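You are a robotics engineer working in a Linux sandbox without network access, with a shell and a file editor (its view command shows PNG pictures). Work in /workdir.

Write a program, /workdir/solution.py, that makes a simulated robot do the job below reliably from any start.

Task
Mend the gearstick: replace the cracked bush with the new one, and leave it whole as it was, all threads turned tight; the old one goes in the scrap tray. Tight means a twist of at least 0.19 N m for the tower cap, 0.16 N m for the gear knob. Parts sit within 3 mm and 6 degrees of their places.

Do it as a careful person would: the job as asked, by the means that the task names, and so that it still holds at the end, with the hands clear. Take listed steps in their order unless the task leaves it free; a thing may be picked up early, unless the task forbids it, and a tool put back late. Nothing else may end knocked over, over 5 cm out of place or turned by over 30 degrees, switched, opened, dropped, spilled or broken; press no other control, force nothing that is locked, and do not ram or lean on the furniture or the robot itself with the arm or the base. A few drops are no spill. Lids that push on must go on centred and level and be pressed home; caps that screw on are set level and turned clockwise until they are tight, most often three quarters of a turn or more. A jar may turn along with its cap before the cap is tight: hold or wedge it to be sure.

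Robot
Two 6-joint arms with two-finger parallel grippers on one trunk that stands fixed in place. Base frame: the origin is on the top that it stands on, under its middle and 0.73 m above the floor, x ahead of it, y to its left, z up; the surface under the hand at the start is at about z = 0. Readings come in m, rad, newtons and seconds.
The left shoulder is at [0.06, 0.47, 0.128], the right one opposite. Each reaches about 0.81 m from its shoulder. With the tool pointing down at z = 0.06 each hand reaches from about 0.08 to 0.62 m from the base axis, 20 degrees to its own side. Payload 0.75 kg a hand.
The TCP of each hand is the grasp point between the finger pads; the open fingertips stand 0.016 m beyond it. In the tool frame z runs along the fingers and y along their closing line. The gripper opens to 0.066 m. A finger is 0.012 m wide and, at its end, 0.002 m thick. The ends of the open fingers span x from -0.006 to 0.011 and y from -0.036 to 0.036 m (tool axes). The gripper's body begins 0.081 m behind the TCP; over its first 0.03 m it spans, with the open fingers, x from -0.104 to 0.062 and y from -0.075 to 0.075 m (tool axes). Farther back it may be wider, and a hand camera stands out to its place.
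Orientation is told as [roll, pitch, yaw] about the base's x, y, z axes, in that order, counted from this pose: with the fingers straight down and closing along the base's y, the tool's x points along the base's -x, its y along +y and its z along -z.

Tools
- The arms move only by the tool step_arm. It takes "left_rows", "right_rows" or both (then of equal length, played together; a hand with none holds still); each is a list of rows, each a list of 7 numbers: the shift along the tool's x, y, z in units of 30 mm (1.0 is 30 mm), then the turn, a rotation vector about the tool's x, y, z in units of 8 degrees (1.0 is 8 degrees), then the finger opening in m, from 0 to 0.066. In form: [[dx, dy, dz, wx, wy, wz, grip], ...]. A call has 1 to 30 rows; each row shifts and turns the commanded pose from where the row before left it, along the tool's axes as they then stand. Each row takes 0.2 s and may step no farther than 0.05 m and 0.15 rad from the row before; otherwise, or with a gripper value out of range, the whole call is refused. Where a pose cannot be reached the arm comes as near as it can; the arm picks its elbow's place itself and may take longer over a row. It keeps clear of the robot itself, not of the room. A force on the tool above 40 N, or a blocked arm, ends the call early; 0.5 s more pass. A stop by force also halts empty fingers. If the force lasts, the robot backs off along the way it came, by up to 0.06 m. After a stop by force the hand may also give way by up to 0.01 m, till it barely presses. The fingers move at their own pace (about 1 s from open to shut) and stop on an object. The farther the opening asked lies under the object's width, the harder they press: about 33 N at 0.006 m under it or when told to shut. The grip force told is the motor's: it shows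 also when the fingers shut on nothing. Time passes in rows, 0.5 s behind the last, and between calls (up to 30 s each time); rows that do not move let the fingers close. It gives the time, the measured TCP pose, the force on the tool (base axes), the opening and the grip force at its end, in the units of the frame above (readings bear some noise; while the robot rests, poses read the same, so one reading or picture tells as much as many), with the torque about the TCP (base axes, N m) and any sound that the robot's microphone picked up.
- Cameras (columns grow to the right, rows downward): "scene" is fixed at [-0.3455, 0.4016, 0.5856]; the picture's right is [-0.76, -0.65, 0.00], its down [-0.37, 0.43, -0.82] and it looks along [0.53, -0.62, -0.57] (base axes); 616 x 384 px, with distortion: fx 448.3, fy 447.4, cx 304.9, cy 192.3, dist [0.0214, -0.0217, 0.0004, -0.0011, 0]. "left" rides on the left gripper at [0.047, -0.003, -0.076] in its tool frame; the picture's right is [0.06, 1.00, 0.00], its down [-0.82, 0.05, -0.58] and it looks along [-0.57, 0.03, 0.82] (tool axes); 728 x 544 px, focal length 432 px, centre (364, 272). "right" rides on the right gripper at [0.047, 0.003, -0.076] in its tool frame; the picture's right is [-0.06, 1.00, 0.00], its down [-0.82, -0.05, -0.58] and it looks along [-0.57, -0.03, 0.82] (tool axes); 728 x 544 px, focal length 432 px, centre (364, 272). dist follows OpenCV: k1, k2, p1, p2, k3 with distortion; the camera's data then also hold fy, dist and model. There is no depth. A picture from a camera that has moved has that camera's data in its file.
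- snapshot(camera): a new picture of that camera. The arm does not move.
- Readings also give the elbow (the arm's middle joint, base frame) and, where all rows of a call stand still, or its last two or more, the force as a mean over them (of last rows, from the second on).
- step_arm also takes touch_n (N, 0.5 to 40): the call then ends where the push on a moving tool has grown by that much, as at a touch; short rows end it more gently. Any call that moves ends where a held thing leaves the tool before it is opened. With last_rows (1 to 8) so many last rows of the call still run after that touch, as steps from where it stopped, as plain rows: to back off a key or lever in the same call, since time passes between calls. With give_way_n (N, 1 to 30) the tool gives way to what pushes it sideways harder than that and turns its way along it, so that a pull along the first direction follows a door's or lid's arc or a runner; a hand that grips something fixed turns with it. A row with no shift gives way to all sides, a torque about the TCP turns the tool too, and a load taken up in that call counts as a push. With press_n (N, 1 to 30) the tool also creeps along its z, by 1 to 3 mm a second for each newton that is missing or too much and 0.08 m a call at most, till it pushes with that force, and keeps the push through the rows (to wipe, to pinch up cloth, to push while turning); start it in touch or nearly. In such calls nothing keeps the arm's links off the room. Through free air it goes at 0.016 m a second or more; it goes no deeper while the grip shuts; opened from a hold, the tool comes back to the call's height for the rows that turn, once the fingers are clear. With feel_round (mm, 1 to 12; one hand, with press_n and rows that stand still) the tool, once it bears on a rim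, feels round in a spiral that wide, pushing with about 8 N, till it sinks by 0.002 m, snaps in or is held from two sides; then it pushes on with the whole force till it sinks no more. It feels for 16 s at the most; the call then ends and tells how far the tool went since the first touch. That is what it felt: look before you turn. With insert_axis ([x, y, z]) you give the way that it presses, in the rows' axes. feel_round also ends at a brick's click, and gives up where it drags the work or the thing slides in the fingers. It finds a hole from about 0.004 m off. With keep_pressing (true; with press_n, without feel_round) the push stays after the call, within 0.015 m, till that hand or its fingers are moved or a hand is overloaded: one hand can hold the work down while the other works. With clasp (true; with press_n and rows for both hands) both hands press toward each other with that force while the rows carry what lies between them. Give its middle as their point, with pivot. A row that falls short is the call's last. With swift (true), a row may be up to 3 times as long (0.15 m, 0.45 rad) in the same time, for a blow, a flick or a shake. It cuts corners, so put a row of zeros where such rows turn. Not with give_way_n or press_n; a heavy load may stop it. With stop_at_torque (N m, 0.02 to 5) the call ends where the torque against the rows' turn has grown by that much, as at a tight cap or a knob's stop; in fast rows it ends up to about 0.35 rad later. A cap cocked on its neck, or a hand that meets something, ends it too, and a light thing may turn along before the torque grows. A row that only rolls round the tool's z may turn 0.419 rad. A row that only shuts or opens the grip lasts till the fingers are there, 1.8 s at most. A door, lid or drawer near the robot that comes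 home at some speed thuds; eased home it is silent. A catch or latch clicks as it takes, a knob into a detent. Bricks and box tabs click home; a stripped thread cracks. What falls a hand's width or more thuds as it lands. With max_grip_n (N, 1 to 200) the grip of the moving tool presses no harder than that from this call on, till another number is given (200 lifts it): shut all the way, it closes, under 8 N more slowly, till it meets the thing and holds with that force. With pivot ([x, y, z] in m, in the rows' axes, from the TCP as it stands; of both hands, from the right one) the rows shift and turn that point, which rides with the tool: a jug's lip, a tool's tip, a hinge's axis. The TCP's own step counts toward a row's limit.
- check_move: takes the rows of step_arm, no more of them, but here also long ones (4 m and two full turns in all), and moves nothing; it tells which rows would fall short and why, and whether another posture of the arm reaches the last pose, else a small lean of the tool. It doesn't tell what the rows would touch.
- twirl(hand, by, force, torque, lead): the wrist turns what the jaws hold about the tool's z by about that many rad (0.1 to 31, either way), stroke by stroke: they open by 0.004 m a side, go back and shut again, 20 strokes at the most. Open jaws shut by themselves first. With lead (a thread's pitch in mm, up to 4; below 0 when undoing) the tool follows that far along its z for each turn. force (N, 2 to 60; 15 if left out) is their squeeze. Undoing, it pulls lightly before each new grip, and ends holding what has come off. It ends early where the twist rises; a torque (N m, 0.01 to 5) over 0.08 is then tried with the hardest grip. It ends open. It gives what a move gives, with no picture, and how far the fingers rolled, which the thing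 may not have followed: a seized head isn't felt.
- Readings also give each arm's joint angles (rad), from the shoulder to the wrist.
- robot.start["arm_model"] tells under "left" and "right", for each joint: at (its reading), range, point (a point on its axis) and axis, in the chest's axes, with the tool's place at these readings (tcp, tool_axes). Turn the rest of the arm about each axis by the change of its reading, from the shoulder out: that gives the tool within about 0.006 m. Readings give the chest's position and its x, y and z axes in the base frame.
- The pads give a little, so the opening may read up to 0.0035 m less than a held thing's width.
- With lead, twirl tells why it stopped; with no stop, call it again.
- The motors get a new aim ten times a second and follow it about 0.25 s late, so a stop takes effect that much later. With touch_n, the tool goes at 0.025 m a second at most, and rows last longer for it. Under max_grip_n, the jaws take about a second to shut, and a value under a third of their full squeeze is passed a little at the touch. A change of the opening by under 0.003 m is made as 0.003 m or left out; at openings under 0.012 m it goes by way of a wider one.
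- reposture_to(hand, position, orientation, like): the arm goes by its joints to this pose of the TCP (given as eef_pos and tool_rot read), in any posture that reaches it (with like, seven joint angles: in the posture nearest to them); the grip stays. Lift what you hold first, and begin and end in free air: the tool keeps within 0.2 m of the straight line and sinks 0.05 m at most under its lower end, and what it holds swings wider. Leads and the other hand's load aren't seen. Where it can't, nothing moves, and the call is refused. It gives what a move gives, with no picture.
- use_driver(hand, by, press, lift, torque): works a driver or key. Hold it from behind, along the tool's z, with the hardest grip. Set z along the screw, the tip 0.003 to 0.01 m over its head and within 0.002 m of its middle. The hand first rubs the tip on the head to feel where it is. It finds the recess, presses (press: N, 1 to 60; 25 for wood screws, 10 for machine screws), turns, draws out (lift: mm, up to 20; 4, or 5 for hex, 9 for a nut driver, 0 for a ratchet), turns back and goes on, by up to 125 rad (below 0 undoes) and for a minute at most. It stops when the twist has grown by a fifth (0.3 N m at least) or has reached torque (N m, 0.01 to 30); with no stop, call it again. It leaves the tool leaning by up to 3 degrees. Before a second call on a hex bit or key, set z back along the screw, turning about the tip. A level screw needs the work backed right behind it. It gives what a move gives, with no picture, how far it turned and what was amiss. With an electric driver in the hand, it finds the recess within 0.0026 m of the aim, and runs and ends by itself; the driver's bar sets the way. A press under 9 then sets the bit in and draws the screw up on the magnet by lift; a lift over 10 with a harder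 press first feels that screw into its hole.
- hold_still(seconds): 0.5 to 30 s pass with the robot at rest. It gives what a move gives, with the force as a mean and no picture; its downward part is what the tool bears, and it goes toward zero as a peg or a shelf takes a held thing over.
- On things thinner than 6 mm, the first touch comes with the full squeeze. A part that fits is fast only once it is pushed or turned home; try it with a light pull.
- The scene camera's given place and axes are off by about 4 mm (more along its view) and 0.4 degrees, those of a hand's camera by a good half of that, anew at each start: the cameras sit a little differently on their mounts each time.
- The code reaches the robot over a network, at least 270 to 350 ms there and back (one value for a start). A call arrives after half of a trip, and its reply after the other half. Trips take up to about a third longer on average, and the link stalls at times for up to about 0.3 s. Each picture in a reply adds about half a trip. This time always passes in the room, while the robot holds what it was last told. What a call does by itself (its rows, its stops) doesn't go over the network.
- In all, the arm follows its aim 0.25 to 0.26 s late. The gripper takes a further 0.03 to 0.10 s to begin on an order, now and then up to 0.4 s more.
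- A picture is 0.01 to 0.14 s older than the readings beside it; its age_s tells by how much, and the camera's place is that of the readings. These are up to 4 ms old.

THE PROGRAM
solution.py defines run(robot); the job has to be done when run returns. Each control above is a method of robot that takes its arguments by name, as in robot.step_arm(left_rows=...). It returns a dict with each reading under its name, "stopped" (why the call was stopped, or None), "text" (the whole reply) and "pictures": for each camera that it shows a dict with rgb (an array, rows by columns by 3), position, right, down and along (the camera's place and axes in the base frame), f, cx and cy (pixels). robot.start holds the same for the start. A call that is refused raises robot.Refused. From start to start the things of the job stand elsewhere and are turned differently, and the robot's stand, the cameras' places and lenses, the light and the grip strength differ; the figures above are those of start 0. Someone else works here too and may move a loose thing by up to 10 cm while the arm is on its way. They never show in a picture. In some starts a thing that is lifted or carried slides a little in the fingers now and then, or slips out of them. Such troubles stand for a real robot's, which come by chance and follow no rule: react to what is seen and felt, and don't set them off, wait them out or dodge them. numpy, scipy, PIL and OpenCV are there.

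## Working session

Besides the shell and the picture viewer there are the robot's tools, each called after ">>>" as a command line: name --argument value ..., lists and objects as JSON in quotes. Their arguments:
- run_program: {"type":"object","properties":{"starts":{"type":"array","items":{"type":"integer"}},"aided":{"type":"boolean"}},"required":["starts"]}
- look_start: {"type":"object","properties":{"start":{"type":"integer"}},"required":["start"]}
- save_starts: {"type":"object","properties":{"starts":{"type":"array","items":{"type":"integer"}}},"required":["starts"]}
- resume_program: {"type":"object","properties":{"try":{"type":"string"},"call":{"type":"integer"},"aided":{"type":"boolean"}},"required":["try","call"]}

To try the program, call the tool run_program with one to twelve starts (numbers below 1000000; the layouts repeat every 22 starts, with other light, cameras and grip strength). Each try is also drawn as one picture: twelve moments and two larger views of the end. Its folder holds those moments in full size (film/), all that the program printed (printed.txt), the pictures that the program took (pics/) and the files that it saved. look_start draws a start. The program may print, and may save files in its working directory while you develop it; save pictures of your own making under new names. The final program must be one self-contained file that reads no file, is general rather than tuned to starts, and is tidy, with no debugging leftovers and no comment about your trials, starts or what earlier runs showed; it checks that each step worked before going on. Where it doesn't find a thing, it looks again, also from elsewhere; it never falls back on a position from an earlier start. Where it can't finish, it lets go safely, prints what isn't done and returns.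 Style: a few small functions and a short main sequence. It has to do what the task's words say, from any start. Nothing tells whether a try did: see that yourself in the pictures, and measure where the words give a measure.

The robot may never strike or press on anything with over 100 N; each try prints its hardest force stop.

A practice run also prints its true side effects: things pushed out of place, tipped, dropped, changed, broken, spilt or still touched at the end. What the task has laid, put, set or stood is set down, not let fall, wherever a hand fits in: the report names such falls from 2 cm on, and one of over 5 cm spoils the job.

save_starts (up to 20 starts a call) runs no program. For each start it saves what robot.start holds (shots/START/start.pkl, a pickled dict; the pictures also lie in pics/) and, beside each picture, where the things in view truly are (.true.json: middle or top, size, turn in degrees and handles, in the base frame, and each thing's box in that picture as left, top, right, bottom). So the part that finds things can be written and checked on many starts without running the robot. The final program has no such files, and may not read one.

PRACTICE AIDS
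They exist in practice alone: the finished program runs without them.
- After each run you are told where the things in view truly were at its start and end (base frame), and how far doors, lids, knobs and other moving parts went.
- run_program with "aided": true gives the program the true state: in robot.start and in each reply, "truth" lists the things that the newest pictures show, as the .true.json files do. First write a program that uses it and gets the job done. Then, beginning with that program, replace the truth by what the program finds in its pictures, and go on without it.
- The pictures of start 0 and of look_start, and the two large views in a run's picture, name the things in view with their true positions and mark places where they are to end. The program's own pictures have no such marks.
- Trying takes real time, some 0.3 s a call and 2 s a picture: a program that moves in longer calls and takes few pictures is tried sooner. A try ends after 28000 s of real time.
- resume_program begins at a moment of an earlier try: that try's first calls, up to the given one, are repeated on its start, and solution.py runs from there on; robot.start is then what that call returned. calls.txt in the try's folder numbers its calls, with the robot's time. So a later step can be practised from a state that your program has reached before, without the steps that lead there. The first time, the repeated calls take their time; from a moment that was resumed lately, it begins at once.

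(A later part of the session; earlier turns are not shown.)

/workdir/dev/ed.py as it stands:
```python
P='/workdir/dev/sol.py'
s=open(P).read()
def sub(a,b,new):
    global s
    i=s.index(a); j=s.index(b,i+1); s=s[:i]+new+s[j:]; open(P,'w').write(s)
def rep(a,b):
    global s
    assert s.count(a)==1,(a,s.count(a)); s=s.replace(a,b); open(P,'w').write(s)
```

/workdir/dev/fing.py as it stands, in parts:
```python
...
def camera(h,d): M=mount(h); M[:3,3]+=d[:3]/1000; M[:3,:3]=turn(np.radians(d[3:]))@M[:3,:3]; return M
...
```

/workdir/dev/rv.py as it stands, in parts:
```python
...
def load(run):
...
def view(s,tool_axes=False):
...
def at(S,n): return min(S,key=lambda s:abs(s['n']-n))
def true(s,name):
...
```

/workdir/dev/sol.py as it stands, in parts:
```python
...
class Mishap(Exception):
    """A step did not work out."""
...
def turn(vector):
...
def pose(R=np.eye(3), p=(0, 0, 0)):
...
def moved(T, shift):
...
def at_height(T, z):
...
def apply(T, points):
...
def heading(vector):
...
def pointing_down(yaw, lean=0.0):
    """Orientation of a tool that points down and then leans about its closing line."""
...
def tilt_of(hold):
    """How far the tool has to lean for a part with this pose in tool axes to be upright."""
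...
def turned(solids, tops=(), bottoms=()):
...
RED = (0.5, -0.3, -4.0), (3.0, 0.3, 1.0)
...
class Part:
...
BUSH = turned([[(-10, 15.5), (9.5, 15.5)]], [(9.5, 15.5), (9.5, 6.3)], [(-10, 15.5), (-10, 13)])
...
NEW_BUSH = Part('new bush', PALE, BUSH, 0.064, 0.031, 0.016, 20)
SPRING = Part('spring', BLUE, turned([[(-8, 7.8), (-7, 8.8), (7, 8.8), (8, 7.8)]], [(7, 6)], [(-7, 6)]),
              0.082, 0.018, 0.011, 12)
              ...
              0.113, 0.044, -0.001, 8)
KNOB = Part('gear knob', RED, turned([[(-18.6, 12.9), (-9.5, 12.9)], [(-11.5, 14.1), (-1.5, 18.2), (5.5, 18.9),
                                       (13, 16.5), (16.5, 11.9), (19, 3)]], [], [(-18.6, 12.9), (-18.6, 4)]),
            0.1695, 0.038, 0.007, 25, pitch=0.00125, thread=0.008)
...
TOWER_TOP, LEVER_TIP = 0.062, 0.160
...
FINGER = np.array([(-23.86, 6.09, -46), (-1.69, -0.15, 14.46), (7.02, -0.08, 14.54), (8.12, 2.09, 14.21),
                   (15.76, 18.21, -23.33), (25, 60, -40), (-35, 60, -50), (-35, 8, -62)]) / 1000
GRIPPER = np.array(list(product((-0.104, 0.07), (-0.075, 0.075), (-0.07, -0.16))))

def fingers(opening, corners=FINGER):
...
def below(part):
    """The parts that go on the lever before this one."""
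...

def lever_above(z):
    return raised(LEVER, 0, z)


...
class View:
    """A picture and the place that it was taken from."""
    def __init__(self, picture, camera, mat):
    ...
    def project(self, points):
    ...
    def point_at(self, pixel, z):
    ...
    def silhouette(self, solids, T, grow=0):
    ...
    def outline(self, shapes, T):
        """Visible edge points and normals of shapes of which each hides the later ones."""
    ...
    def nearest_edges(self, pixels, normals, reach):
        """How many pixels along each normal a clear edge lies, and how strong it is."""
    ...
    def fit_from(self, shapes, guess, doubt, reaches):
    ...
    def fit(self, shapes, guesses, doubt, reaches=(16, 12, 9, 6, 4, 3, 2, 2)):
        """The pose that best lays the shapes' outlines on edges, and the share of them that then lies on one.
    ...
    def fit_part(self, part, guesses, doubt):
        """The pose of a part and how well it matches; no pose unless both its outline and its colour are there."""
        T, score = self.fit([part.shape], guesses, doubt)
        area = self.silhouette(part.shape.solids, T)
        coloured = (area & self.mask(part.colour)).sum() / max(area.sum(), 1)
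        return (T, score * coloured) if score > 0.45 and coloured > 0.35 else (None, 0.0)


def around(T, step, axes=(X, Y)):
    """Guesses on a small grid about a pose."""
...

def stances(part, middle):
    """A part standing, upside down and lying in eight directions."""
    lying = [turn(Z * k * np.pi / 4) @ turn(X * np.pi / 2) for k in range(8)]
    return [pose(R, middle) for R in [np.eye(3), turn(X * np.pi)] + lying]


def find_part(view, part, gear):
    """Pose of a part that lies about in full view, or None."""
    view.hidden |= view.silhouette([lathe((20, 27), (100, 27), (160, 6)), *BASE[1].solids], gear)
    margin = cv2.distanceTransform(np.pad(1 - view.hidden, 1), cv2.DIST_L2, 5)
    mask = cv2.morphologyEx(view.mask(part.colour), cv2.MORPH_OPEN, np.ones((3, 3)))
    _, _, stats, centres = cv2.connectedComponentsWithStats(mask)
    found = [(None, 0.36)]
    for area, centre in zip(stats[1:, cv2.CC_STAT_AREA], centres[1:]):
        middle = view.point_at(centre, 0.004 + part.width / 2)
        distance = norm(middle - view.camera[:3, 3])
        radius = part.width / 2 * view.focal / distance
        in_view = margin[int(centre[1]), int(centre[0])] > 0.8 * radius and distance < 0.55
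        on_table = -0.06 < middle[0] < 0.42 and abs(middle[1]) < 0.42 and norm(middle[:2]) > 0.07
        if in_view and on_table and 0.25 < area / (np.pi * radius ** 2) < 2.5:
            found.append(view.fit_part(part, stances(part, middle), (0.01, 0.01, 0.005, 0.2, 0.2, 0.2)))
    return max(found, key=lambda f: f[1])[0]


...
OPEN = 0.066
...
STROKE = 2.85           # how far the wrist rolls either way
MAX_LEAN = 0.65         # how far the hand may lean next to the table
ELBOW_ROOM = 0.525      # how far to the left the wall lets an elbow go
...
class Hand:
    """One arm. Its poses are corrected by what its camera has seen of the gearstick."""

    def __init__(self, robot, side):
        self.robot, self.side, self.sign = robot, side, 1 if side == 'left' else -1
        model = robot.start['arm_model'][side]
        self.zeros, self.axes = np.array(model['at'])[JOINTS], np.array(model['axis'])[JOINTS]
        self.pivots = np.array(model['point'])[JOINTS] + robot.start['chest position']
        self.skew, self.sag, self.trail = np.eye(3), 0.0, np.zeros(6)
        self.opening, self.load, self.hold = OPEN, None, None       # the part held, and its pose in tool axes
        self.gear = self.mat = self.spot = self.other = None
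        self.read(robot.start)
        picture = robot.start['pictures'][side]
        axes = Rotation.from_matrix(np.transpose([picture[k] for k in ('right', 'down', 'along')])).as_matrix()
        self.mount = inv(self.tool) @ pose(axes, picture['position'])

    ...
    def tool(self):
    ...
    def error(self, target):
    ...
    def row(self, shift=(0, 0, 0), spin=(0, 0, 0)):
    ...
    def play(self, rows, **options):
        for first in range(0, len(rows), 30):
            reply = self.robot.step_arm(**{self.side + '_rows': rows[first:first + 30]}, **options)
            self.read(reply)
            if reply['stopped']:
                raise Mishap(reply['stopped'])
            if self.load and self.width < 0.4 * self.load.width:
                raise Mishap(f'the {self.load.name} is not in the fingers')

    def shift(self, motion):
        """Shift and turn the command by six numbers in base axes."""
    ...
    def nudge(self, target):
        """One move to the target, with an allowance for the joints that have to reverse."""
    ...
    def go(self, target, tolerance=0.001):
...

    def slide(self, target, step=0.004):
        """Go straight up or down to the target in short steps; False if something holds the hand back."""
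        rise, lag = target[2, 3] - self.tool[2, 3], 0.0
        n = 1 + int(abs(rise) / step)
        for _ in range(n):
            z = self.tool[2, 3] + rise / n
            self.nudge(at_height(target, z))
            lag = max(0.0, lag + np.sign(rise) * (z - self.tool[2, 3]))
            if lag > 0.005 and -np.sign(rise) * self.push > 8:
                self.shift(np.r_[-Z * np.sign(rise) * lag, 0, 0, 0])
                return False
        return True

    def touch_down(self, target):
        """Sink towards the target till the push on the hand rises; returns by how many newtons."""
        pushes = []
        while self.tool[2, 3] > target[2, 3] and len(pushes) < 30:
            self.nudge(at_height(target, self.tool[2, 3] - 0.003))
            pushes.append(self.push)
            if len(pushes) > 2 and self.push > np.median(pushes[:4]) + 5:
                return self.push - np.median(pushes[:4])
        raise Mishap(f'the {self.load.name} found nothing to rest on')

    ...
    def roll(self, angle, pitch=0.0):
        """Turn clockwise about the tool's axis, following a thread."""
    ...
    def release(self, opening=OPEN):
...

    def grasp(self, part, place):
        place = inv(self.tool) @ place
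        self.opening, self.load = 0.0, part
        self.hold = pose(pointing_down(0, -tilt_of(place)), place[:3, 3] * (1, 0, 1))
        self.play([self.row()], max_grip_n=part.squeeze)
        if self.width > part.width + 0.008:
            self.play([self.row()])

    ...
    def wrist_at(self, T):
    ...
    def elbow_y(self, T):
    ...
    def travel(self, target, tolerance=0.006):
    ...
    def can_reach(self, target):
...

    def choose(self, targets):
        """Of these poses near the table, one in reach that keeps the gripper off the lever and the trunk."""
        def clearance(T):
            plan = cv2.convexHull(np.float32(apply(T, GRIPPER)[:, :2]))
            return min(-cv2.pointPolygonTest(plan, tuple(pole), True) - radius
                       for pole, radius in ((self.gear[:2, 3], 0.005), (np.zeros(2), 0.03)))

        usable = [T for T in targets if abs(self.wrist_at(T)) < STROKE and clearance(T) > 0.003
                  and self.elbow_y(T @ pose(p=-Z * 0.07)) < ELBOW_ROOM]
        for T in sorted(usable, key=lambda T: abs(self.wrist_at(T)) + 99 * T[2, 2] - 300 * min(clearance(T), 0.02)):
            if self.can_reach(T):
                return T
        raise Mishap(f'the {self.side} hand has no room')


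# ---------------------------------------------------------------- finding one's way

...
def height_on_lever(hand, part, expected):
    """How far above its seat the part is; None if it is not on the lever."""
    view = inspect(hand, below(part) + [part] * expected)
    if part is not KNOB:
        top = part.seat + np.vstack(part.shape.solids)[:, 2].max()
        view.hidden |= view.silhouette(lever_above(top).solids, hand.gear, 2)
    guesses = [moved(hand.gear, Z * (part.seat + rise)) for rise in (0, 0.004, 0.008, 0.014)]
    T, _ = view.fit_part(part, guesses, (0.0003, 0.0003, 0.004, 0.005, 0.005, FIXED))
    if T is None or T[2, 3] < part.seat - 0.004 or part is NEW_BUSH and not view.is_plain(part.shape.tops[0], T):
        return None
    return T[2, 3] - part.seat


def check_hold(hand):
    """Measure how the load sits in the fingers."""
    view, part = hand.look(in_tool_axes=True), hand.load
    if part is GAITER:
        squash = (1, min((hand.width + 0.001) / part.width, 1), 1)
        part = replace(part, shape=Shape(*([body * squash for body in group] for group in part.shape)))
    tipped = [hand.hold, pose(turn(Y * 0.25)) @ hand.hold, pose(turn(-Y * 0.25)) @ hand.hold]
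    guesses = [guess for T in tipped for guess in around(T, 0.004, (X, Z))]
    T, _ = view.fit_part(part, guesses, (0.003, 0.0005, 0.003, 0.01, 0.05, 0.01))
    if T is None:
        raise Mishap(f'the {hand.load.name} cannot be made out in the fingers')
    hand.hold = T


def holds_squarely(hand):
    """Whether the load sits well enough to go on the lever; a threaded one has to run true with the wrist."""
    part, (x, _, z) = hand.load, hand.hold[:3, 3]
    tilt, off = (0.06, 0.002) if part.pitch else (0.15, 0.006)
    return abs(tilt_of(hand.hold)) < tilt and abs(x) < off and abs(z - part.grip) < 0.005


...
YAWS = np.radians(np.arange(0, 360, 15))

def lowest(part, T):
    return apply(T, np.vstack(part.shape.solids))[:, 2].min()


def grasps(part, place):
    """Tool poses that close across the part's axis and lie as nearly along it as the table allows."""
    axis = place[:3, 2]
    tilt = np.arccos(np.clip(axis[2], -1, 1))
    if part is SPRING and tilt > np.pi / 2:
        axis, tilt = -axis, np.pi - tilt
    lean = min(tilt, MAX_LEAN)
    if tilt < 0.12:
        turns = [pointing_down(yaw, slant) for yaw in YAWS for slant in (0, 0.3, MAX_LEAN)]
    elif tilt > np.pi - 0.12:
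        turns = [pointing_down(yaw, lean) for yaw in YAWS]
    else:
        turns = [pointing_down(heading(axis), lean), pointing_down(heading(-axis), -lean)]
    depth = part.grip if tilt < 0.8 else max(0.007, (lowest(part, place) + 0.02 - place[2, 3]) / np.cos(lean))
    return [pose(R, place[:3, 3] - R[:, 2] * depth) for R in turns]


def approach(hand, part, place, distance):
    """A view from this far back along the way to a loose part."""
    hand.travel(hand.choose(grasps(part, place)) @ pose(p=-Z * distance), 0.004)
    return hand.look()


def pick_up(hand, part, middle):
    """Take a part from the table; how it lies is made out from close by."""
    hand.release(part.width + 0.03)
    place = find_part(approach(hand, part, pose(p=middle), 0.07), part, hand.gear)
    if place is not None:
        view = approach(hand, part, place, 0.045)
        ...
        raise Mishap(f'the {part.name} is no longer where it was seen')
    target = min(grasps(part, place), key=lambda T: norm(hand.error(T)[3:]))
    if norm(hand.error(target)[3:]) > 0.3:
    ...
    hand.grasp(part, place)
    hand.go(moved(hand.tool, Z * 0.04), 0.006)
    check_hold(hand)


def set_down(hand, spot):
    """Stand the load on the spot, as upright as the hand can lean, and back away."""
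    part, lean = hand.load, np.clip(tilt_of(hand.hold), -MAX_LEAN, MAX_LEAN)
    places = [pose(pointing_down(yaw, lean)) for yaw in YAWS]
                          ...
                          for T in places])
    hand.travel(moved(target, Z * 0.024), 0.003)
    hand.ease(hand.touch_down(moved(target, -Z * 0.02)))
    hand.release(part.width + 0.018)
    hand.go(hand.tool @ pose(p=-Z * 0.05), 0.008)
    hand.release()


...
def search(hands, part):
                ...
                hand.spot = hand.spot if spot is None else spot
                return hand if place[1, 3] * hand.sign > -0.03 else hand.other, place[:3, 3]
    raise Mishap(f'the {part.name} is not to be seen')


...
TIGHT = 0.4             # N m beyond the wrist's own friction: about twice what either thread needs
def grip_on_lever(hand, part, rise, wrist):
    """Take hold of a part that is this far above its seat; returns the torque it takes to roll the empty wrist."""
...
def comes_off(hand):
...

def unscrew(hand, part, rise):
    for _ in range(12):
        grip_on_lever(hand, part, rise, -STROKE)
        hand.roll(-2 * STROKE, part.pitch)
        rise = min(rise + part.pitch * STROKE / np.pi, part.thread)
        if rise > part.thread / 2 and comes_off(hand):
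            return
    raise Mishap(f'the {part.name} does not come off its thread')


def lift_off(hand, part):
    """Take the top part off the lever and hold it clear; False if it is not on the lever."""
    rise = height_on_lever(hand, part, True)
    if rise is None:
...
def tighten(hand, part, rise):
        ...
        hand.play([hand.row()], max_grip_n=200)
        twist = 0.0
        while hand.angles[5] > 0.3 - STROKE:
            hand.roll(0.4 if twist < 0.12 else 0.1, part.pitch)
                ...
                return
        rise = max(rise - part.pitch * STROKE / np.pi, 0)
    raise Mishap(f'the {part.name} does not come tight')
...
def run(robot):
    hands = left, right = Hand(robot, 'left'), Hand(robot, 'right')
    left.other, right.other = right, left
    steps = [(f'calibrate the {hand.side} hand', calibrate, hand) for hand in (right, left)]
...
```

View /workdir/pics/m.png

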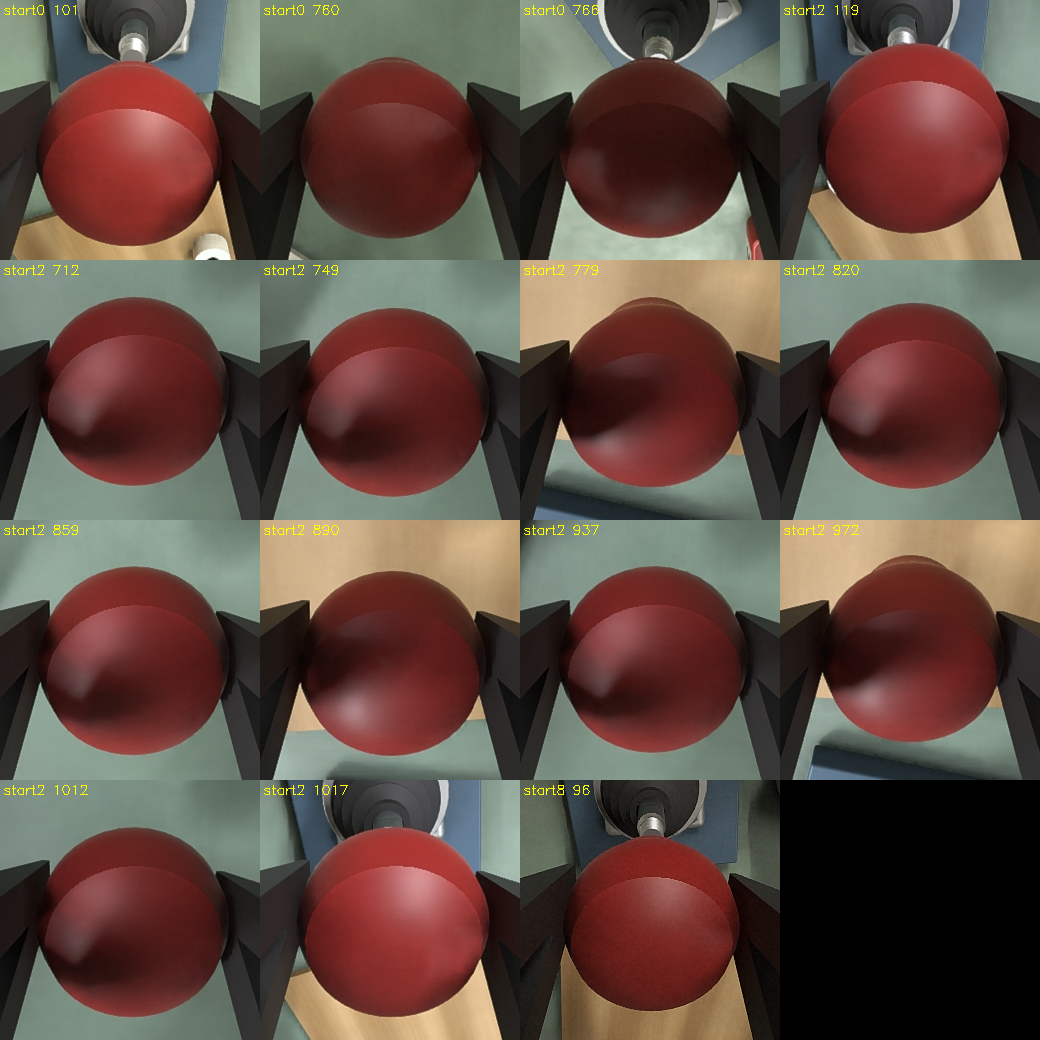

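```bash
cd /workdir; cat > /tmp/k2.py <<'E'
import sys; sys.path.insert(0,'/workdir/dev')
from rv import *
data=[]
for run in ('032_start0','032_start2','032_start8'):
    S=load(run)
    for s in S:
        if s['load']=='gear knob' and s['fits'] and np.linalg.norm(s['fits'][0]['camera'][:3,3])<0.1:
            data.append([run[4:]+' %d'%s['n'],view(s,True),pose(pointing_down(0),s['fits'][0]['T'][:3,3]),(0.003,0.001,0.003,0.02,0.1,0.01)])
for n in('005','008'):
    J=json.load(open(f'/workdir/runs/033_start0/pics/{n}_right.json')); J['rgb']=cv2.imread(f'/workdir/runs/033_start0/pics/{n}_right.png')[...,::-1].copy()
    v=View(J,pose(np.transpose([J[k] for k in('right','down','along')]),J['position']),np.zeros(3))
    T,sc=v.fit([KNOB.shape],[g for T in around(pose(p=(0.18,-0.015,0.169)),0.006,(X,Z)) for g in [T]],(0.01,)*3+(0.05,)*3); print(T[:3,3],sc)
    data+=[[n,v,T,(0.003,)*3+(0.05,)*3]]*3
def shape(p): 
    return turned([[(-19,p[0]),(p[1],p[2])],[(p[1],p[2]),(p[3],p[4]),(p[5],19),(p[6],19),(p[7],p[8]),(p[9],p[10]),(p[11],3)]],[(p[7],p[8])])
def shape(p): 
    return turned([[(-19,p[0]),(p[1],p[2])],[(p[1],p[2]),(p[3],p[4]),(p[5],p[12]),(p[6],19),(p[7],p[8]),(p[9],p[10]),(p[11],3)]],[(p[7],p[8])])
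p=np.array([12.5,-12,13.5,-6,16.5,0,6,13,16,17,10.5,19,18.8])
def cost(p,keep=False):
    sh=[shape(p)]; c=0
    for d in data:
        v=d[1]; T,sc=v.fit_from(sh,d[2],d[3],(9,6,4,3,2,2) if keep else (3,2))
        if keep: d[2]=T
        P,N=v.outline(sh,T); o,st=v.nearest_edges(v.project(P),N,2); c+=np.mean(np.where(st>0.1,np.minimum(o*o,1.5),1.5))
    return c/len(data)
for st in (0.6,0.4,0.25,0.15):
    cost(p,True); c=cost(p)
    for i in range(len(p)):
        for sg in(1,-1):
            while True:
                q=p.copy(); q[i]+=sg*st; cq=cost(q)
                if cq<c: p,c=q,cq
                else: break
    print(st,round(c,3),p)
for d in data[:15]: print(d[0],d[2][:3,3]*1e3,round(np.degrees(tilt_of(d[2])),1))
E
time python3 /tmp/k2.py
```

```text
[ 0.19 -0.01  0.18] 0.9327731
[ 0.19 -0.02  0.18] 0.84931505
0.6 0.232 [ 12.5 -12.   13.5  -6.   16.5   1.8   5.4  13.   16.   17.   10.5  18.4  18.8]
0.4 0.221 [ 12.5 -12.   13.5  -5.6  16.5   1.4   5.4  13.   16.   17.   10.1  18.4  18.8]
0.25 0.221 [ 12.5  -12.5   13.5   -5.6   16.5    1.4    5.4   13.    16.    17.    10.35  18.4   18.8 ]
0.15 0.208 [ 12.5  -12.5   13.5   -5.45  16.5    1.4    5.4   13.    16.    16.7   10.5   18.25  18.65]
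start0 101 [-2.25 -0.08  5.2 ] -0.6
start0 760 [0.08 0.24 3.25] 0.3
start0 766 [0.02 0.23 3.42] 0.3
start2 119 [ 1.5  -0.2   4.94] 1.0
start2 712 [ 2.25 -0.03  6.49] 0.1
start2 749 [ 0.76 -0.05  4.76] 0.4
start2 779 [ 1.18 -0.2   7.05] -6.4
start2 820 [ 0.98 -0.03  7.06] 0.5
start2 859 [ 0.93 -0.06  5.08] 0.4
start2 890 [-0.13 -0.2   6.08] 0.0
start2 937 [ 0.68 -0.02  6.14] 0.2
start2 972 [ 1.07 -0.1   8.9 ] -6.7
start2 1012 [ 0.91 -0.2   4.45] 0.8
start2 1017 [ 1.12 -0.24  4.24] 0.4
start8 96 [ 0.27 -0.16  4.89] 0.1
real	0m14.741s
user	0m14.740s
sys	0m0.152s
```

```bash
cd /workdir; grep -hE "slide|touch_down" runs/032_start0/log.txt runs/032_start2/log.txt | sed -E 's/  */ /g; s/Mz[-0-9.]* q7 [-0-9.]* //; s/p\[[-0-9.]* [-0-9.]* /[/' | grep "|" | cut -c1-210 | head -64
```

```text
 62 111 slide False to 194 l [184.3] w36.3 Fz5 | 181.6/-3 184.2/-9 184.3/-12
 74 132 slide False to 196 l [186.7] w36.5 Fz5 | 183.6/-9 184.0/-8 186.6/-8 186.6/-10
 86 154 slide False to 195 l [185.4] w36.1 Fz3 | 182.6/-6 185.2/-3 185.5/-8 185.9/-15
 98 174 slide True to 197 l [195.9] w36.1 Fz-7 | 184.7/-2 189.6/-7 193.5/-6 195.9/-7
 116 200 touch_down 6 to 5 l [26.7] w35.9 Fz9 | 44.5/1 42.2/3 39.4/4 36.9/3 34.5/3 31.5/4 27.0/4 27.1/5 26.8/7 26.7/9
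 156 258 touch_down 6 to -3 l [16.9] w42.9 Fz8 | 37.1/2(0,2) 33.9/2 32.0/4 29.3/3 24.8/1 21.8/2 19.4/3 17.9/7 16.9/8
 188 312 slide False to 103 l [92.8] w51.7 Fz-6 | 91.4/-6 92.7/-14
 196 327 slide False to 104 l [93.2] w51.7 Fz-2 | 92.1/-11 93.2/-14
 208 348 slide True to 106 l [102.1] w51.7 Fz-6 | 96.1/-5 99.2/-6 102.1/-6
 230 379 touch_down 7 to 13 l [34.3] w51.7 Fz9 | 55.2/-1 50.2/2 48.0/3 44.5/3 42.8/3 38.9/3 35.6/4 34.3/9
 275 441 touch_down 6 to 1 l [24.2] w17.4 Fz9 | 42.2/-1 37.6/3 35.0/3 32.6/4 30.7/7 29.2/8 25.7/8 24.2/9
 327 512 touch_down 9 to 5 r [27.5] w30.4 Fz13 | 48.5/3 45.7/4 43.0/5 39.8/3 37.0/4 34.0/4 31.1/4 28.7/4 27.5/13
 368 568 slide True to 161 l [166.4] w30.4 Fz4 | 192.1/5 187.3/-1 186.2/3 178.1/4 172.2/3 167.4/3 166.4/4
 373 574 slide True to 94 l [94.2] w30.4 Fz4 | 152.2/4 136.7/3 123.3/3 108.7/3 94.2/4
 379 581 touch_down 6 to 64 l [77.5] w30.4 Fz8 | 90.2/2 87.8/2 85.6/4 80.4/2 77.5/6 77.5/8
 421 642 touch_down 6 to -2 l [28.2] w17.4 Fz9 | 38.4/3 35.1/3 32.5/3 29.5/5 28.2/9
 457 694 touch_down 12 to -2 l [24.2] w17.4 Fz16 | 39.7/5 36.2/4 33.2/3 31.0/4 27.6/5 25.6/6 24.8/8 24.2/16
 490 741 slide True to 158 l [165.2] w17.2 Fz5 | 182.1/6 178.3/2 173.8/4 169.3/4 167.7/4 165.2/5
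 494 746 slide True to 107 l [106.6] w17.2 Fz3 | 149.0/3 136.8/3 121.3/4 106.6/3
 503 758 touch_down 10 to 77 l [87.4] w17.2 Fz13 | 104.0/3 100.8/4 97.7/3 93.3/3 90.9/0 90.5/5 90.0/5 87.6/4 87.4/13
 551 828 slide True to 146 l [149.9] w51.7 Fz2 | 202.0/6 196.6/5 192.3/3 186.7/4 181.6/4 176.8/3 170.9/3 166.7/3 162.6/-2 159.4/3 154.2/2 149.9/2
 554 832 slide True to 111 l [113.0] w51.7 Fz4 | 134.6/2 125.0/4 113.0/4
 560 839 touch_down 8 to 81 l [94.1] w51.9 Fz10 | 108.1/0 103.3/2 100.6/2 97.8/-1 95.6/1 94.1/10(-2,1)
 565 848 slide False to 104 l [93.6] w51.7 Fz-2 | 92.3/-13 93.4/-14
 660 975 slide True to 137 l [138.7] w42.9 Fz3 | 183.7/4 181.5/5 176.2/3 172.2/4 164.4/2 159.0/4 155.6/3 151.1/3 147.4/3 142.6/2 138.7/3
 661 977 slide True to 128 l [129.1] w42.9 Fz0 | 129.1/0
 668 986 touch_down 6 to 98 l [110.4] w42.9 Fz8 | 127.7/2 124.3/2 122.8/4 118.4/3 113.3/4 112.2/4 110.4/8
 774 1114 touch_down 6 to 168 r [181.0] w35.9 Fz10 | 192.1/2 189.5/4 185.7/3 182.7/4 180.9/7 181.0/10
 780 1125 slide True to 190 r [180.5] w34.3 Fz-6 | 177.7/-4 177.8/-3 178.0/-7 180.5/-6
 786 1135 touch_down 13 to 151 r [178.3] w34.1 Fz14 | 181.3/1 180.7/0 178.6/-2 178.5/2 178.3/14(-1,-2)
 793 1146 slide False to 188 r [179.3] w33.9 Fz2 | 176.5/-7 177.1/-7 179.5/-6 179.6/-14
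 860 1242 slide False to 220 r [179.0] w34.1 Fz1 | 179.2/-10
 67 115 slide True to 195 l [185.4] w36.5 Fz-5 | 182.7/-3 182.8/0 185.3/-3 185.4/-5
 69 118 slide False to 220 l [185.5] w36.3 Fz4 | 186.2/-23
 72 122 slide False to 220 l [185.9] w36.3 Fz4 | 186.1/-24(1,-3)
 93 158 slide False to 195 l [185.1] w36.5 Fz5 | 185.5/-14 185.5/-8 185.7/-11
 105 179 slide False to 196 l [183.3] w35.9 Fz3 | 183.6/-8 184.1/-0 184.9/-6 186.1/-11
 116 198 slide True to 196 l [198.7] w36.5 Fz-6 | 188.4/-1 192.2/-6 195.2/-6 198.7/-6
 133 222 touch_down 5 to 5 l [26.3] w36.5 Fz6 | 44.5/-0 42.3/-1 41.2/1(-2,2) 37.0/1 36.1/2 33.0/-1 31.0/4 27.0/3 26.3/6
 178 284 touch_down 7 to -2 l [20.1] w42.9 Fz8 | 38.8/1 37.0/0 33.9/2 31.2/1 29.3/4 26.5/3 22.0/2 20.1/8
 214 343 slide False to 102 l [91.0] w51.9 Fz-5 | 90.1/-13 90.9/-20
 223 360 slide False to 103 l [92.4] w51.7 Fz-5 | 91.1/-14 92.4/-16
 231 375 slide True to 105 l [99.3] w51.7 Fz-6 | 96.3/-4 96.7/-6 99.3/-6
 260 422 slide True to 101 l [101.3] w51.5 Fz-2 | 113.9/-6 128.1/-5 141.2/-6 93.2/-4 95.5/-4 101.3/-2
 278 448 touch_down 6 to 10 l [38.3] w51.5 Fz8 | 49.3/3 45.8/3 43.1/2 40.0/2 38.3/8
 323 509 touch_down 6 to -2 l [25.9] w17.1 Fz10 | 39.5/2(2,-2) 37.4/3 34.4/4 31.9/4 28.6/4 26.5/8 25.9/10
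 375 578 touch_down 14 to 6 r [28.7] w30.6 Fz18 | 46.2/2 43.8/3 40.1/4 37.3/4 34.0/4 32.0/5 29.6/6 28.7/18
 445 676 slide True to 163 l [165.8] w30.6 Fz1 | 193.0/4 189.0/4 186.1/4 180.6/2 172.9/3 167.3/4 165.8/1
 450 682 slide True to 96 l [95.3] w30.6 Fz4 | 152.3/4 138.2/4 122.9/5 108.3/3 95.3/4
 456 690 touch_down 7 to 66 l [77.8] w30.6 Fz10 | 92.3/1 89.2/4 84.4/3 82.7/4 78.3/2 77.8/10
 496 743 slide True to 160 l [166.0] w17.1 Fz2 | 183.9/3 179.5/4 174.8/3 170.4/2 167.0/4 166.0/2
 500 748 slide True to 109 l [108.5] w17.1 Fz4 | 146.4/2 137.5/3 122.3/4 108.5/4
 507 757 touch_down 7 to 79 l [89.0] w17.1 Fz9 | 104.1/1 102.4/1 100.4/2 96.6/3 92.5/2 91.3/6 89.0/9
 552 817 slide True to 142 l [145.0] w51.9 Fz2 | 194.4/3 190.1/4 185.9/3 182.2/3 175.7/3 174.0/4 168.4/-0 161.7/2 156.2/2 152.9/-2 149.2/2 145.0/2
 555 821 slide True to 108 l [107.0] w51.9 Fz3 | 130.3/2(1,-2) 121.3/3 107.0/3
 562 829 touch_down 7 to 78 l [89.6] w51.9 Fz10 | 103.9/3 100.4/3 98.7/3 97.2/3 93.1/2 89.7/4 89.6/10
 567 838 slide False to 99 l [87.3] w51.9 Fz-0 | 87.3/-8 87.3/-9
 676 980 slide True to 138 l [143.7] w43.1 Fz2 | 182.4/3 177.6/4 174.3/3 168.2/2 164.8/3 162.7/3 158.4/2 156.2/-0 152.6/4 149.1/3 143.7/2
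 677 981 slide True to 129 l [129.9] w43.1 Fz3 | 129.9/3
 683 988 touch_down 5 to 99 l [111.8] w43.1 Fz8 | 125.3/3 123.1/3 117.7/4 116.5/1 112.3/4 111.8/8
 726 1045 touch_down 5 to 6 l [27.0] w36.5 Fz8 | 48.1/3 44.4/4 40.5/3 36.2/0 34.0/2 31.8/3 28.9/2 27.2/6 27.0/8
 759 1090 touch_down 10 to 5 l [38.7] w36.3 Fz14 | 43.3/1 39.6/2 38.8/6 38.7/14
 794 1136 touch_down 6 to 7 l [27.1] w36.5 Fz9 | 47.0/0 44.9/2 42.3/3 39.6/4 37.4/3 32.8/2 30.9/4 27.5/4 27.1/9
 833 1188 touch_down 8 to 7 l [31.8] w36.5 Fz11 | 46.4/2 43.3/2 39.4/3 37.4/2 35.7/2 32.9/3 31.8/4 31.8/11
```

```bash
cd /workdir/dev; cp sol.py sol_v032.py; cat > /tmp/e1.py <<'E'
from ed import *
sub("KNOB = Part(", "STACK =", '''KNOB = Part('gear knob', RED, turned([[(-19, 12.5), (-12.5, 13.5)], [(-12.5, 13.5), (-5.5, 16.5), (1.4, 18.7),
                                       (5.4, 19), (13, 16), (16.7, 10.5), (18.3, 3)]], [(13, 16)], [(-19, 12.5)]),
            0.1705, 0.038, 0.010, 25, pitch=0.00125, thread=0.008)
''')
rep("GRIPPER = np.array(list(product((-0.104, 0.07), (-0.075, 0.075), (-0.07, -0.16))))",
    "GRIPPER = np.mgrid[-0.104:0.07:18j, -0.075:0.075:16j, -0.16:-0.07:7j].reshape(3, -1).T")
rep('''def lever_above(z):''','''def top_of(part):
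    return part.seat + np.vstack(part.shape.solids)[:, 2].max()


def lever_above(z):''')
rep('''        top = part.seat + np.vstack(part.shape.solids)[:, 2].max()
        view.hidden |= view.silhouette(lever_above(top).solids, hand.gear, 2)''','''        view.hidden |= view.silhouette(lever_above(top_of(part)).solids, hand.gear, 2)''')
rep('''        T, score = self.fit([part.shape], guesses, doubt)
''','''        T, score = self.fit([part.shape], guesses, doubt)
        if part is SPRING and apply(inv(T), self.camera[:3, 3])[2] < 0:     # either end of it may be the top
            T = T @ pose(turn(X * np.pi))
''')
sub('''def stances(''','''def find_part(''','''def stances(part, view, pixel):
    """A part seen at this pixel: standing, upside down, and aslant or lying in eight directions."""
    turns = [np.eye(3), turn(X * np.pi)]
    turns += [turn(Z * k * np.pi / 4) @ turn(X * tilt) for k in range(8) for tilt in (0.45, np.pi / 2)]
    return [pose(R, view.point_at(pixel, 0.004 - lowest(part, pose(R)))) for R in turns]


''')
rep("view.fit_part(part, stances(part, middle), (0.01, 0.01, 0.005, 0.2, 0.2, 0.2))","view.fit_part(part, stances(part, view, centre), (0.01, 0.01, 0.005, 0.2, 0.2, 0.2))")
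rep('''def lowest(part, T):
    return apply(T, np.vstack(part.shape.solids))[:, 2].min()


''','')
rep('''def top_of(part):''','''def lowest(part, T):
    return apply(T, np.vstack(part.shape.solids))[:, 2].min()


def top_of(part):''')
sub('''    def slide(self''','''    def touch_down''','''    def slide(self, target, step=0.004):
        """Go straight up or down to the target in short steps; False if something holds the hand back."""
        way, lag = np.sign(target[2, 3] - self.tool[2, 3]), 0.0
        while (left := way * (target[2, 3] - self.tool[2, 3])) > 0.002:
            z = self.tool[2, 3] + way * min(step, left + 0.001)
            self.nudge(at_height(target, z))
            lag = max(0.0, lag + way * (z - self.tool[2, 3]))
            if lag > 0.005 and -way * self.push > (11 if way > 0 else 8) or lag > 0.03:
                self.shift(np.r_[-Z * way * lag, 0, 0, 0])
                return False
        return True

''')
rep('''            if reply['stopped']:
''','''            if reply['stopped']:
                self.trail = np.zeros(6)
''')
rep('''    def __init__(self, robot, side):
        self.robot, self.side, self.sign = robot, side, 1 if side == 'left' else -1
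''','''    def __init__(self, robot, side, parked):
        self.robot, self.side, self.sign = robot, side, 1 if side == 'left' else -1
        self.parked = parked        # where loose parts were last seen or put
''')
rep('''    hands = left, right = Hand(robot, 'left'), Hand(robot, 'right')
''','''    parked = {}
    hands = left, right = Hand(robot, 'left', parked), Hand(robot, 'right', parked)
''')
sub('''    def grasp(self''','''        self.play([self.row()], max_grip_n=part.squeeze)''','''    def grasp(self, part, place):
        place = inv(self.tool) @ place
        across = abs(place[1, 2]) < 0.5
        self.opening, self.load = 0.0, part
        self.hold = pose(pointing_down(0, -tilt_of(place)) if across else place[:3, :3], place[:3, 3] * (1, 0, 1))
''')
sub('''    def choose(self''','''# ---------------------------------------------------------------- finding''','''    def clearance(self, T, part):
        """How far the hand at this pose, after this part, stays from the lever, the trunk and other parts."""
        stack = max([TOWER_TOP] + [top_of(other) for other in below(part)])
        posts = [(self.gear[:3, 3], 0.005, LEVER_TIP), (self.gear[:3, 3], 0.027, stack), (np.zeros(3), 0.03, 1)]
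        posts += [(p, other.width / 2, 0.055) for other, p in self.parked.items() if other is not part]
        points = apply(T, np.vstack([GRIPPER, *fingers(min(part.width + 0.03, OPEN), FINGER[:5])]))
        return min(np.maximum(norm(points[:, :2] - p[:2], axis=1) - r, points[:, 2] - z).min() for p, r, z in posts)

    def choose(self, part, options):
        """Of these (merit, pose) pairs near the table, a good pose that is in reach and has room."""
        ranked = []
        for merit, T in options:
            back = T @ pose(p=-Z * 0.07)
            room = min(self.clearance(T, part), self.clearance(back, part), 0.02)
            if room > 0.003 and abs(self.wrist_at(T)) < STROKE and self.elbow_y(back) < ELBOW_ROOM:
                ranked.append((100 * merit + 300 * room - abs(self.wrist_at(T)), T))
        for _, T in sorted(ranked, key=lambda option: -option[0]):
            if self.can_reach(T):
                return T
        raise Mishap(f'the {self.side} hand has no room')


''')
sub('''    tipped = [hand.hold''','''    if T is None:
        raise Mishap(f'the {hand.load.name} cannot''','''    tipped = [pose(turn(Y * angle) @ hand.hold[:3, :3], hand.hold[:3, 3]) for angle in (0.25, -0.25)]
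    doubt = (0.003, 0.0005, 0.003, 0.01, 0.05, 0.01)
    T, match = view.fit_part(part, around(hand.hold, 0.004, (X, Z)), doubt)
    other, rival = view.fit_part(part, [guess for start in tipped for guess in around(start, 0.004, (X, Z))], doubt)
    T = other if rival > 1.15 * match else T
''')
rep('''    tilt, off = (0.06, 0.002) if part.pitch else (0.15, 0.006)
    return abs(tilt_of(hand.hold)) < tilt and abs(x) < off and abs(z - part.grip) < 0.005''','''    tilt, off = (0.06, 0.003) if part.pitch else (0.15, 0.006)
    return -hand.hold[2, 2] > np.cos(tilt) and abs(x) < off and abs(z - part.grip) < 0.005''')
sub('''def grasps(part''','''def approach(''','''def grasps(part, place):
    """Tool poses that close across a part or on its ends, each after how nearly it points down the part's axis."""
    axis = place[:3, 2] if abs(place[2, 2]) < 0.99 else Z * np.sign(place[2, 2])
    leans = {0, 0.3, MAX_LEAN, min(np.arccos(axis[2]), MAX_LEAN)}
    options = []
    for yaw, lean in product(YAWS + heading(axis), leans | {-lean for lean in leans}):
        R = pointing_down(yaw, lean)
        aligned, end_on = -R[:, 2] @ axis, abs(R[:, 1] @ axis)
        off_table = (lowest(part, place) + 0.02 - place[2, 3]) / np.cos(lean)
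        depth = part.grip if aligned > 0.97 else max(0.007, off_table)
        if not 0.08 < end_on < 0.97:
            options.append((aligned - 0.2 * end_on, pose(R, place[:3, 3] - R[:, 2] * depth)))
    return options


''')
rep("hand.choose(grasps(part, place))","hand.choose(part, grasps(part, place))")
rep("target = min(grasps(part, place), key=lambda T: norm(hand.error(T)[3:]))","target = min((T for _, T in grasps(part, place)), key=lambda T: norm(hand.error(T)[3:]))")
rep('''    hand.go(moved(hand.tool, Z * 0.04), 0.006)
''','''    hand.parked.pop(part, None)
    hand.go(moved(hand.tool, Z * 0.04), 0.006)
''')
sub('''    part, lean = hand.load, np.clip''','''    hand.travel(moved(target, Z * 0.024)''','''    part, options = hand.load, []
    lean = np.clip(tilt_of(hand.hold), -MAX_LEAN, MAX_LEAN)
    for yaw, share in product(YAWS, (1, 0.7, 0)):
        R = pointing_down(yaw, share * lean)
        place = pose(R) @ hand.hold
        options.append((place[2, 2], pose(R, spot - place[:3, 3] * (1, 1, 0) - Z * lowest(part, place))))
    target = hand.choose(part, options)
''')
rep('''    hand.release(part.width + 0.018)
''','''    hand.release(part.width + 0.018)
    hand.parked[part] = spot
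''')
rep("return hand if place[1, 3] * hand.sign > -0.03 else hand.other, place[:3, 3]","return hand if place[1, 3] * hand.sign > 0 else hand.other, place[:3, 3]")
sub('''def unscrew(''','''def lift_off(''','''def unscrew(hand, part, rise):
    for stroke in range(12):
        grip_on_lever(hand, part, rise, -STROKE)
        if stroke == 0 and rise > part.thread / 2 and comes_off(hand):
            return
        hand.roll(-2 * STROKE, part.pitch)
        rise = min(rise + part.pitch * STROKE / np.pi, part.thread)
        if rise > part.thread / 2 and comes_off(hand):
            return
    raise Mishap(f'the {part.name} does not come off its thread')


''')
sub('''        twist = 0.0
        while''','''        rise = max(rise - part.pitch''','''        for _ in range(28):
            hand.roll(2 * STROKE / 28, part.pitch)
            if hand.twist > np.median(frictions) + TIGHT:
                return
''')
E
PYTHONPATH=. python3 /tmp/e1.py; cat > /tmp/t2.py <<'E'
import sys,time; sys.path.insert(0,'/workdir/dev')
from rv import *
for run in ('032_start0','032_start2','032_start8'):
    S=load(run)
    for s in S:
        if s['load'] is None and s['fits'] and any(t for t in s['truth'] or [] if t['name']=='new bush' and 'centre' in t and t['centre'][2]<0.04) and s['side']=='left' and 300<s['n']<450 and s['fits'][0]['who'].startswith(('fit_part','g<fit_part')):
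            v=view(s); t0=time.time(); T=find_part(v,NEW_BUSH,s['gear']); t=true(s,'new bush')
            print(run,s['n'],'z%.0f'%(s['tool'][2,3]*1e3),None if T is None else (T[:3,3]*1e3,T[:3,2],round(np.degrees(np.arccos(T[2,2]))),round(lowest(NEW_BUSH,T)*1e3)),t['centre'],t['tilt'],round(time.time()-t0,1))
E
python3 /tmp/t2.py
```

```text
032_start0 341 z351 (array([117.07, 205.88,  16.9 ]), array([-0.01,  0.2 ,  0.98]), 11, 4) [0.116, 0.21, 0.019] 0 0.2
032_start0 346 z102 (array([118.66, 204.76,  15.43]), array([-0.22,  0.28,  0.93]), 21, 1) [0.116, 0.21, 0.019] 0 0.3
032_start0 349 z79 (array([116.84, 207.95,  19.4 ]), array([-0.  ,  0.01,  1.  ]), 0, 9) [0.116, 0.21, 0.019] 0 0.3
032_start2 390 z350 (array([220.81, 133.29,  16.92]), array([ 0.16, -0.4 ,  0.9 ]), 25, 1) [0.217, 0.126, 0.016] 26 0.2
032_start2 396 z102 (array([221.02, 132.33,  14.34]), array([ 0.17, -0.39,  0.91]), 25, -1) [0.217, 0.126, 0.016] 26 0.3
032_start2 401 z88 (array([222.42, 133.57,  13.39]), array([ 0.16, -0.39,  0.91]), 25, -2) [0.217, 0.126, 0.016] 26 0.3
032_start2 416 z353 (array([239.51, 110.05,  12.92]), array([-0.02, -0.  ,  1.  ]), 1, 3) [0.237, 0.101, 0.01] 0 0.4
032_start2 423 z102 (array([240.22, 107.54,   9.44]), array([-0.01,  0.01,  1.  ]), 1, -1) [0.237, 0.101, 0.01] 0 0.3
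032_start2 426 z71 (array([240.35, 107.69,   9.07]), array([-0.01,  0.  ,  1.  ]), 0, -1) [0.237, 0.101, 0.01] 0 0.3
032_start8 337 z351 (array([165.61,  94.06,  18.32]), array([-0.11, -0.99,  0.04]), 88, 2) [0.164, 0.094, 0.016] 90 0.2
032_start8 343 z105 (array([164.58,  94.12,  17.96]), array([-0.13, -0.99,  0.  ]), 90, 2) [0.164, 0.094, 0.016] 90 0.6
032_start8 352 z346 (array([165.29,  93.75,  17.91]), array([-0.12, -0.99,  0.04]), 88, 2) [0.164, 0.094, 0.016] 90 0.2
032_start8 359 z104 (array([164.69,  94.  ,  17.92]), array([-0.13, -0.99, -0.  ]), 90, 2) [0.164, 0.094, 0.016] 90 0.5
032_start8 368 z350 (array([165.44,  95.05,  18.43]), array([ 0.11,  0.99, -0.04]), 92, 3) [0.164, 0.094, 0.016] 90 0.2
032_start8 374 z104 (array([164.65,  94.24,  17.51]), array([-0.13, -0.99,  0.  ]), 90, 2) [0.164, 0.094, 0.016] 90 0.3
032_start8 383 z350 (array([165.11,  94.05,  18.35]), array([-0.12, -0.99,  0.04]), 88, 2) [0.164, 0.094, 0.016] 90 0.4
032_start8 389 z105 (array([164.53,  92.61,  17.79]), array([-0.15, -0.98,  0.1 ]), 84, 1) [0.164, 0.094, 0.016] 90 0.3
032_start8 398 z348 (array([165.77,  94.23,  18.1 ]), array([-0.12, -0.99,  0.03]), 88, 2) [0.164, 0.094, 0.016] 90 0.2
032_start8 404 z105 (array([164.73,  93.96,  17.59]), array([-0.13, -0.99, -0.  ]), 90, 2) [0.164, 0.094, 0.016] 90 0.3
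```

```bash
cd /workdir/dev; cat > /tmp/t3.py <<'E'
import sys,time; sys.path.insert(0,'/workdir/dev')
from rv import *
ims=[]
for run,n in (('032_start0',346),('032_start0',349),('032_start2',396),('032_start8',389)):
    S=load(run); s=at(S,n); v=view(s); T=find_part(v,NEW_BUSH,s['gear']); c=v.project(T[:3,3])
    res=[v.fit_from([BUSH],g,(0.01, 0.01, 0.005, 0.2, 0.2, 0.2),(16, 12, 9, 6, 4, 3, 2, 2)) for g in stances(NEW_BUSH,v,c)]
    print([(round(np.degrees(np.arccos(T[2,2]))),round(float(sc),2)) for T,sc in res])
    im=cv2.resize(cv2.imread(s['file']),None,fx=2,fy=2,interpolation=cv2.INTER_CUBIC); raw=im.copy()
    for u in v.project(v.outline([BUSH],T)[0]): cv2.circle(im,(int(u[0]*2+1),int(u[1]*2+1)),1,(255,0,255),-1)
    c=(c*2).astype(int); ims.append(np.vstack([i[c[1]-130:c[1]+130,c[0]-130:c[0]+130] for i in (raw,im)]))
cv2.imwrite('/workdir/pics/m.png',np.hstack(ims))
E
python3 /tmp/t3.py
```

```text
[(1, 0.57), (180, 0.59), (30, 0.34), (99, 0.35), (31, 0.37), (101, 0.3), (36, 0.32), (112, 0.37), (17, 0.68), (73, 0.32), (31, 0.57), (81, 0.31), (21, 0.73), (78, 0.31), (15, 0.71), (67, 0.39), (32, 0.36), (107, 0.33)]
[(2, 0.82), (180, 0.59), (28, 0.35), (97, 0.34), (28, 0.38), (98, 0.33), (0, 0.81), (111, 0.36), (19, 0.57), (75, 0.28), (39, 0.61), (87, 0.31), (23, 0.58), (83, 0.29), (17, 0.56), (69, 0.36), (2, 0.81), (105, 0.29)]
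[(8, 0.52), (155, 0.63), (25, 0.76), (81, 0.3), (25, 0.76), (102, 0.34), (25, 0.75), (109, 0.32), (37, 0.26), (108, 0.34), (20, 0.5), (98, 0.38), (22, 0.51), (72, 0.35), (22, 0.5), (72, 0.3), (25, 0.75), (73, 0.34)]
[(10, 0.35), (171, 0.38), (40, 0.37), (84, 0.82), (31, 0.24), (85, 0.24), (34, 0.26), (100, 0.34), (12, 0.29), (96, 0.3), (18, 0.32), (96, 0.82), (27, 0.29), (86, 0.35), (20, 0.32), (80, 0.39), (41, 0.37), (90, 0.96)]
```

View /workdir/pics/m.png

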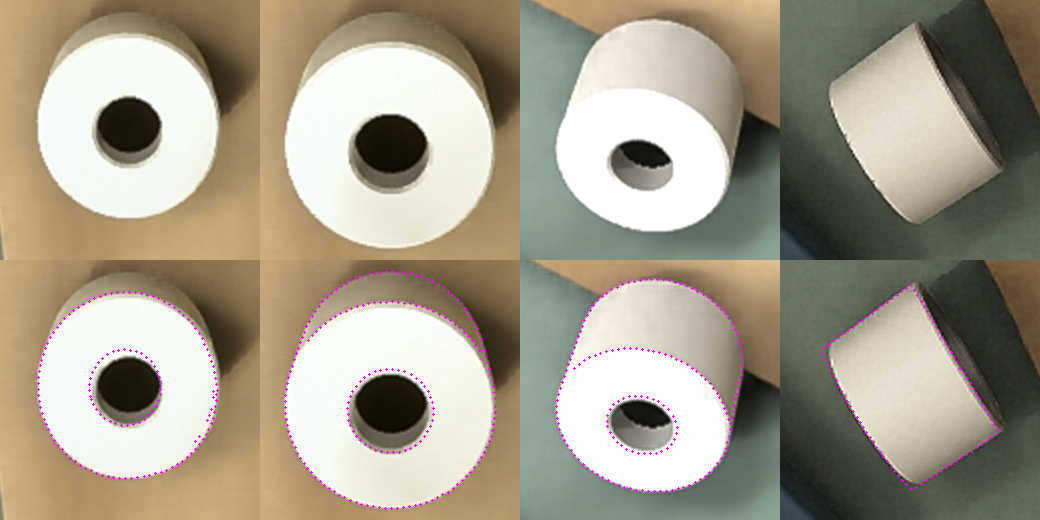

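```bash
cd /workdir/dev; cat > /tmp/k3.py <<'E'
import sys; sys.path.insert(0,'/workdir/dev')
from rv import *
data=[]
for run in ('032_start0','032_start2','032_start8'):
    S=load(run)
    for s in S:
        if s['load']=='new bush' and s['fits'] and np.linalg.norm(s['fits'][0]['camera'][:3,3])<0.1:
            data.append([run[4:]+' %d'%s['n'],view(s,True),s['fits'][0]['T'],(0.003,0.001,0.003,0.02,0.1,0.01)])
for run,n in (('032_start0',346),('032_start0',349),('032_start2',396),('032_start2',401),('032_start2',423),('032_start2',426),('032_start8',389),('032_start8',343),('032_start8',359)):
    S=load(run); s=at(S,n); v=view(s); T=find_part(v,NEW_BUSH,s['gear'])
    if n==346: T=pose(p=(0.1168,0.208,0.019))
    T,sc=v.fit([BUSH],around(T,0.002),(0.005,)*3+(0.1,)*3)
    data.append([run[4:]+' %d'%n,v,T,(0.005,)*3+(0.1,)*3])
def shape(p): 
    return turned([[(p[0],p[1]),(p[2],15.5),(p[3],15.5),(10,p[4])]],[(p[7],p[8]),(10,p[5])],[(p[0],p[1]),(p[0],p[6])])
p=np.array([-10,15,-9.4,9.3,14.9,6.1,13,10,14.9])
def cost(p,keep=False):
    sh=[shape(p)]; c=0
    for d in data:
        v=d[1]; T,sc=v.fit_from(sh,d[2],d[3],(9,6,4,3,2,2) if keep else (3,2))
        if keep: d[2]=T; d[4:]=[sc]
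        P,N=v.outline(sh,T); o,st=v.nearest_edges(v.project(P),N,2); c+=np.mean(np.where(st>0.1,np.minimum(o*o,1.5),1.5))
    return c/len(data)
for st in (0.4,0.25,0.15,0.1):
    cost(p,True); c=cost(p)
    for i in range(len(p)):
        for sg in(1,-1):
            while True:
                q=p.copy(); q[i]+=sg*st; cq=cost(q)
                if cq<c: p,c=q,cq
                else: break
    print(st,round(c,3),p)
for d in data: print(d[0],d[2][:3,3]*1e3,round(np.degrees(np.arccos(abs(d[2][2,2]))),1),round(d[4],2))
E
time python3 /tmp/k3.py
```

```text
0.4 0.195 [-10.   14.6  -9.4   9.3  14.1   5.3  14.6  10.   15.3]
0.25 0.158 [-10.    15.1   -9.4    9.3   14.6    5.55  14.6    9.75  15.3 ]
0.15 0.149 [-10.    14.95  -9.4    9.6   14.6    5.55  14.75   9.6   15.3 ]
0.1 0.146 [-10.    14.95  -9.2    9.6   14.7    5.55  14.85   9.7   15.3 ]
start0 354 [-0.81  0.01 14.16] 1.7 0.78
start0 359 [-0.71  0.01 14.08] 1.7 0.75
start2 431 [-0.81 -0.   15.24] 1.2 0.92
start2 435 [-0.77 -0.01 15.25] 1.1 0.91
start0 346 [117.01 208.57  19.99] 0.6 0.92
start0 349 [116.79 208.15  19.71] 0.7 0.93
start2 396 [220.79 132.63  15.03] 25.0 0.98
start2 401 [222.   133.82  14.01] 25.2 1.0
start2 423 [240.11 107.72   9.9 ] 0.9 0.97
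start2 426 [240.24 107.85   9.45] 0.7 0.98
start8 389 [164.8   93.97  17.35] 89.9 0.96
start8 343 [164.66  94.18  17.45] 89.9 0.98
start8 359 [164.8   94.04  17.42] 89.9 0.98
real	0m12.505s
user	0m12.206s
sys	0m0.147s
```

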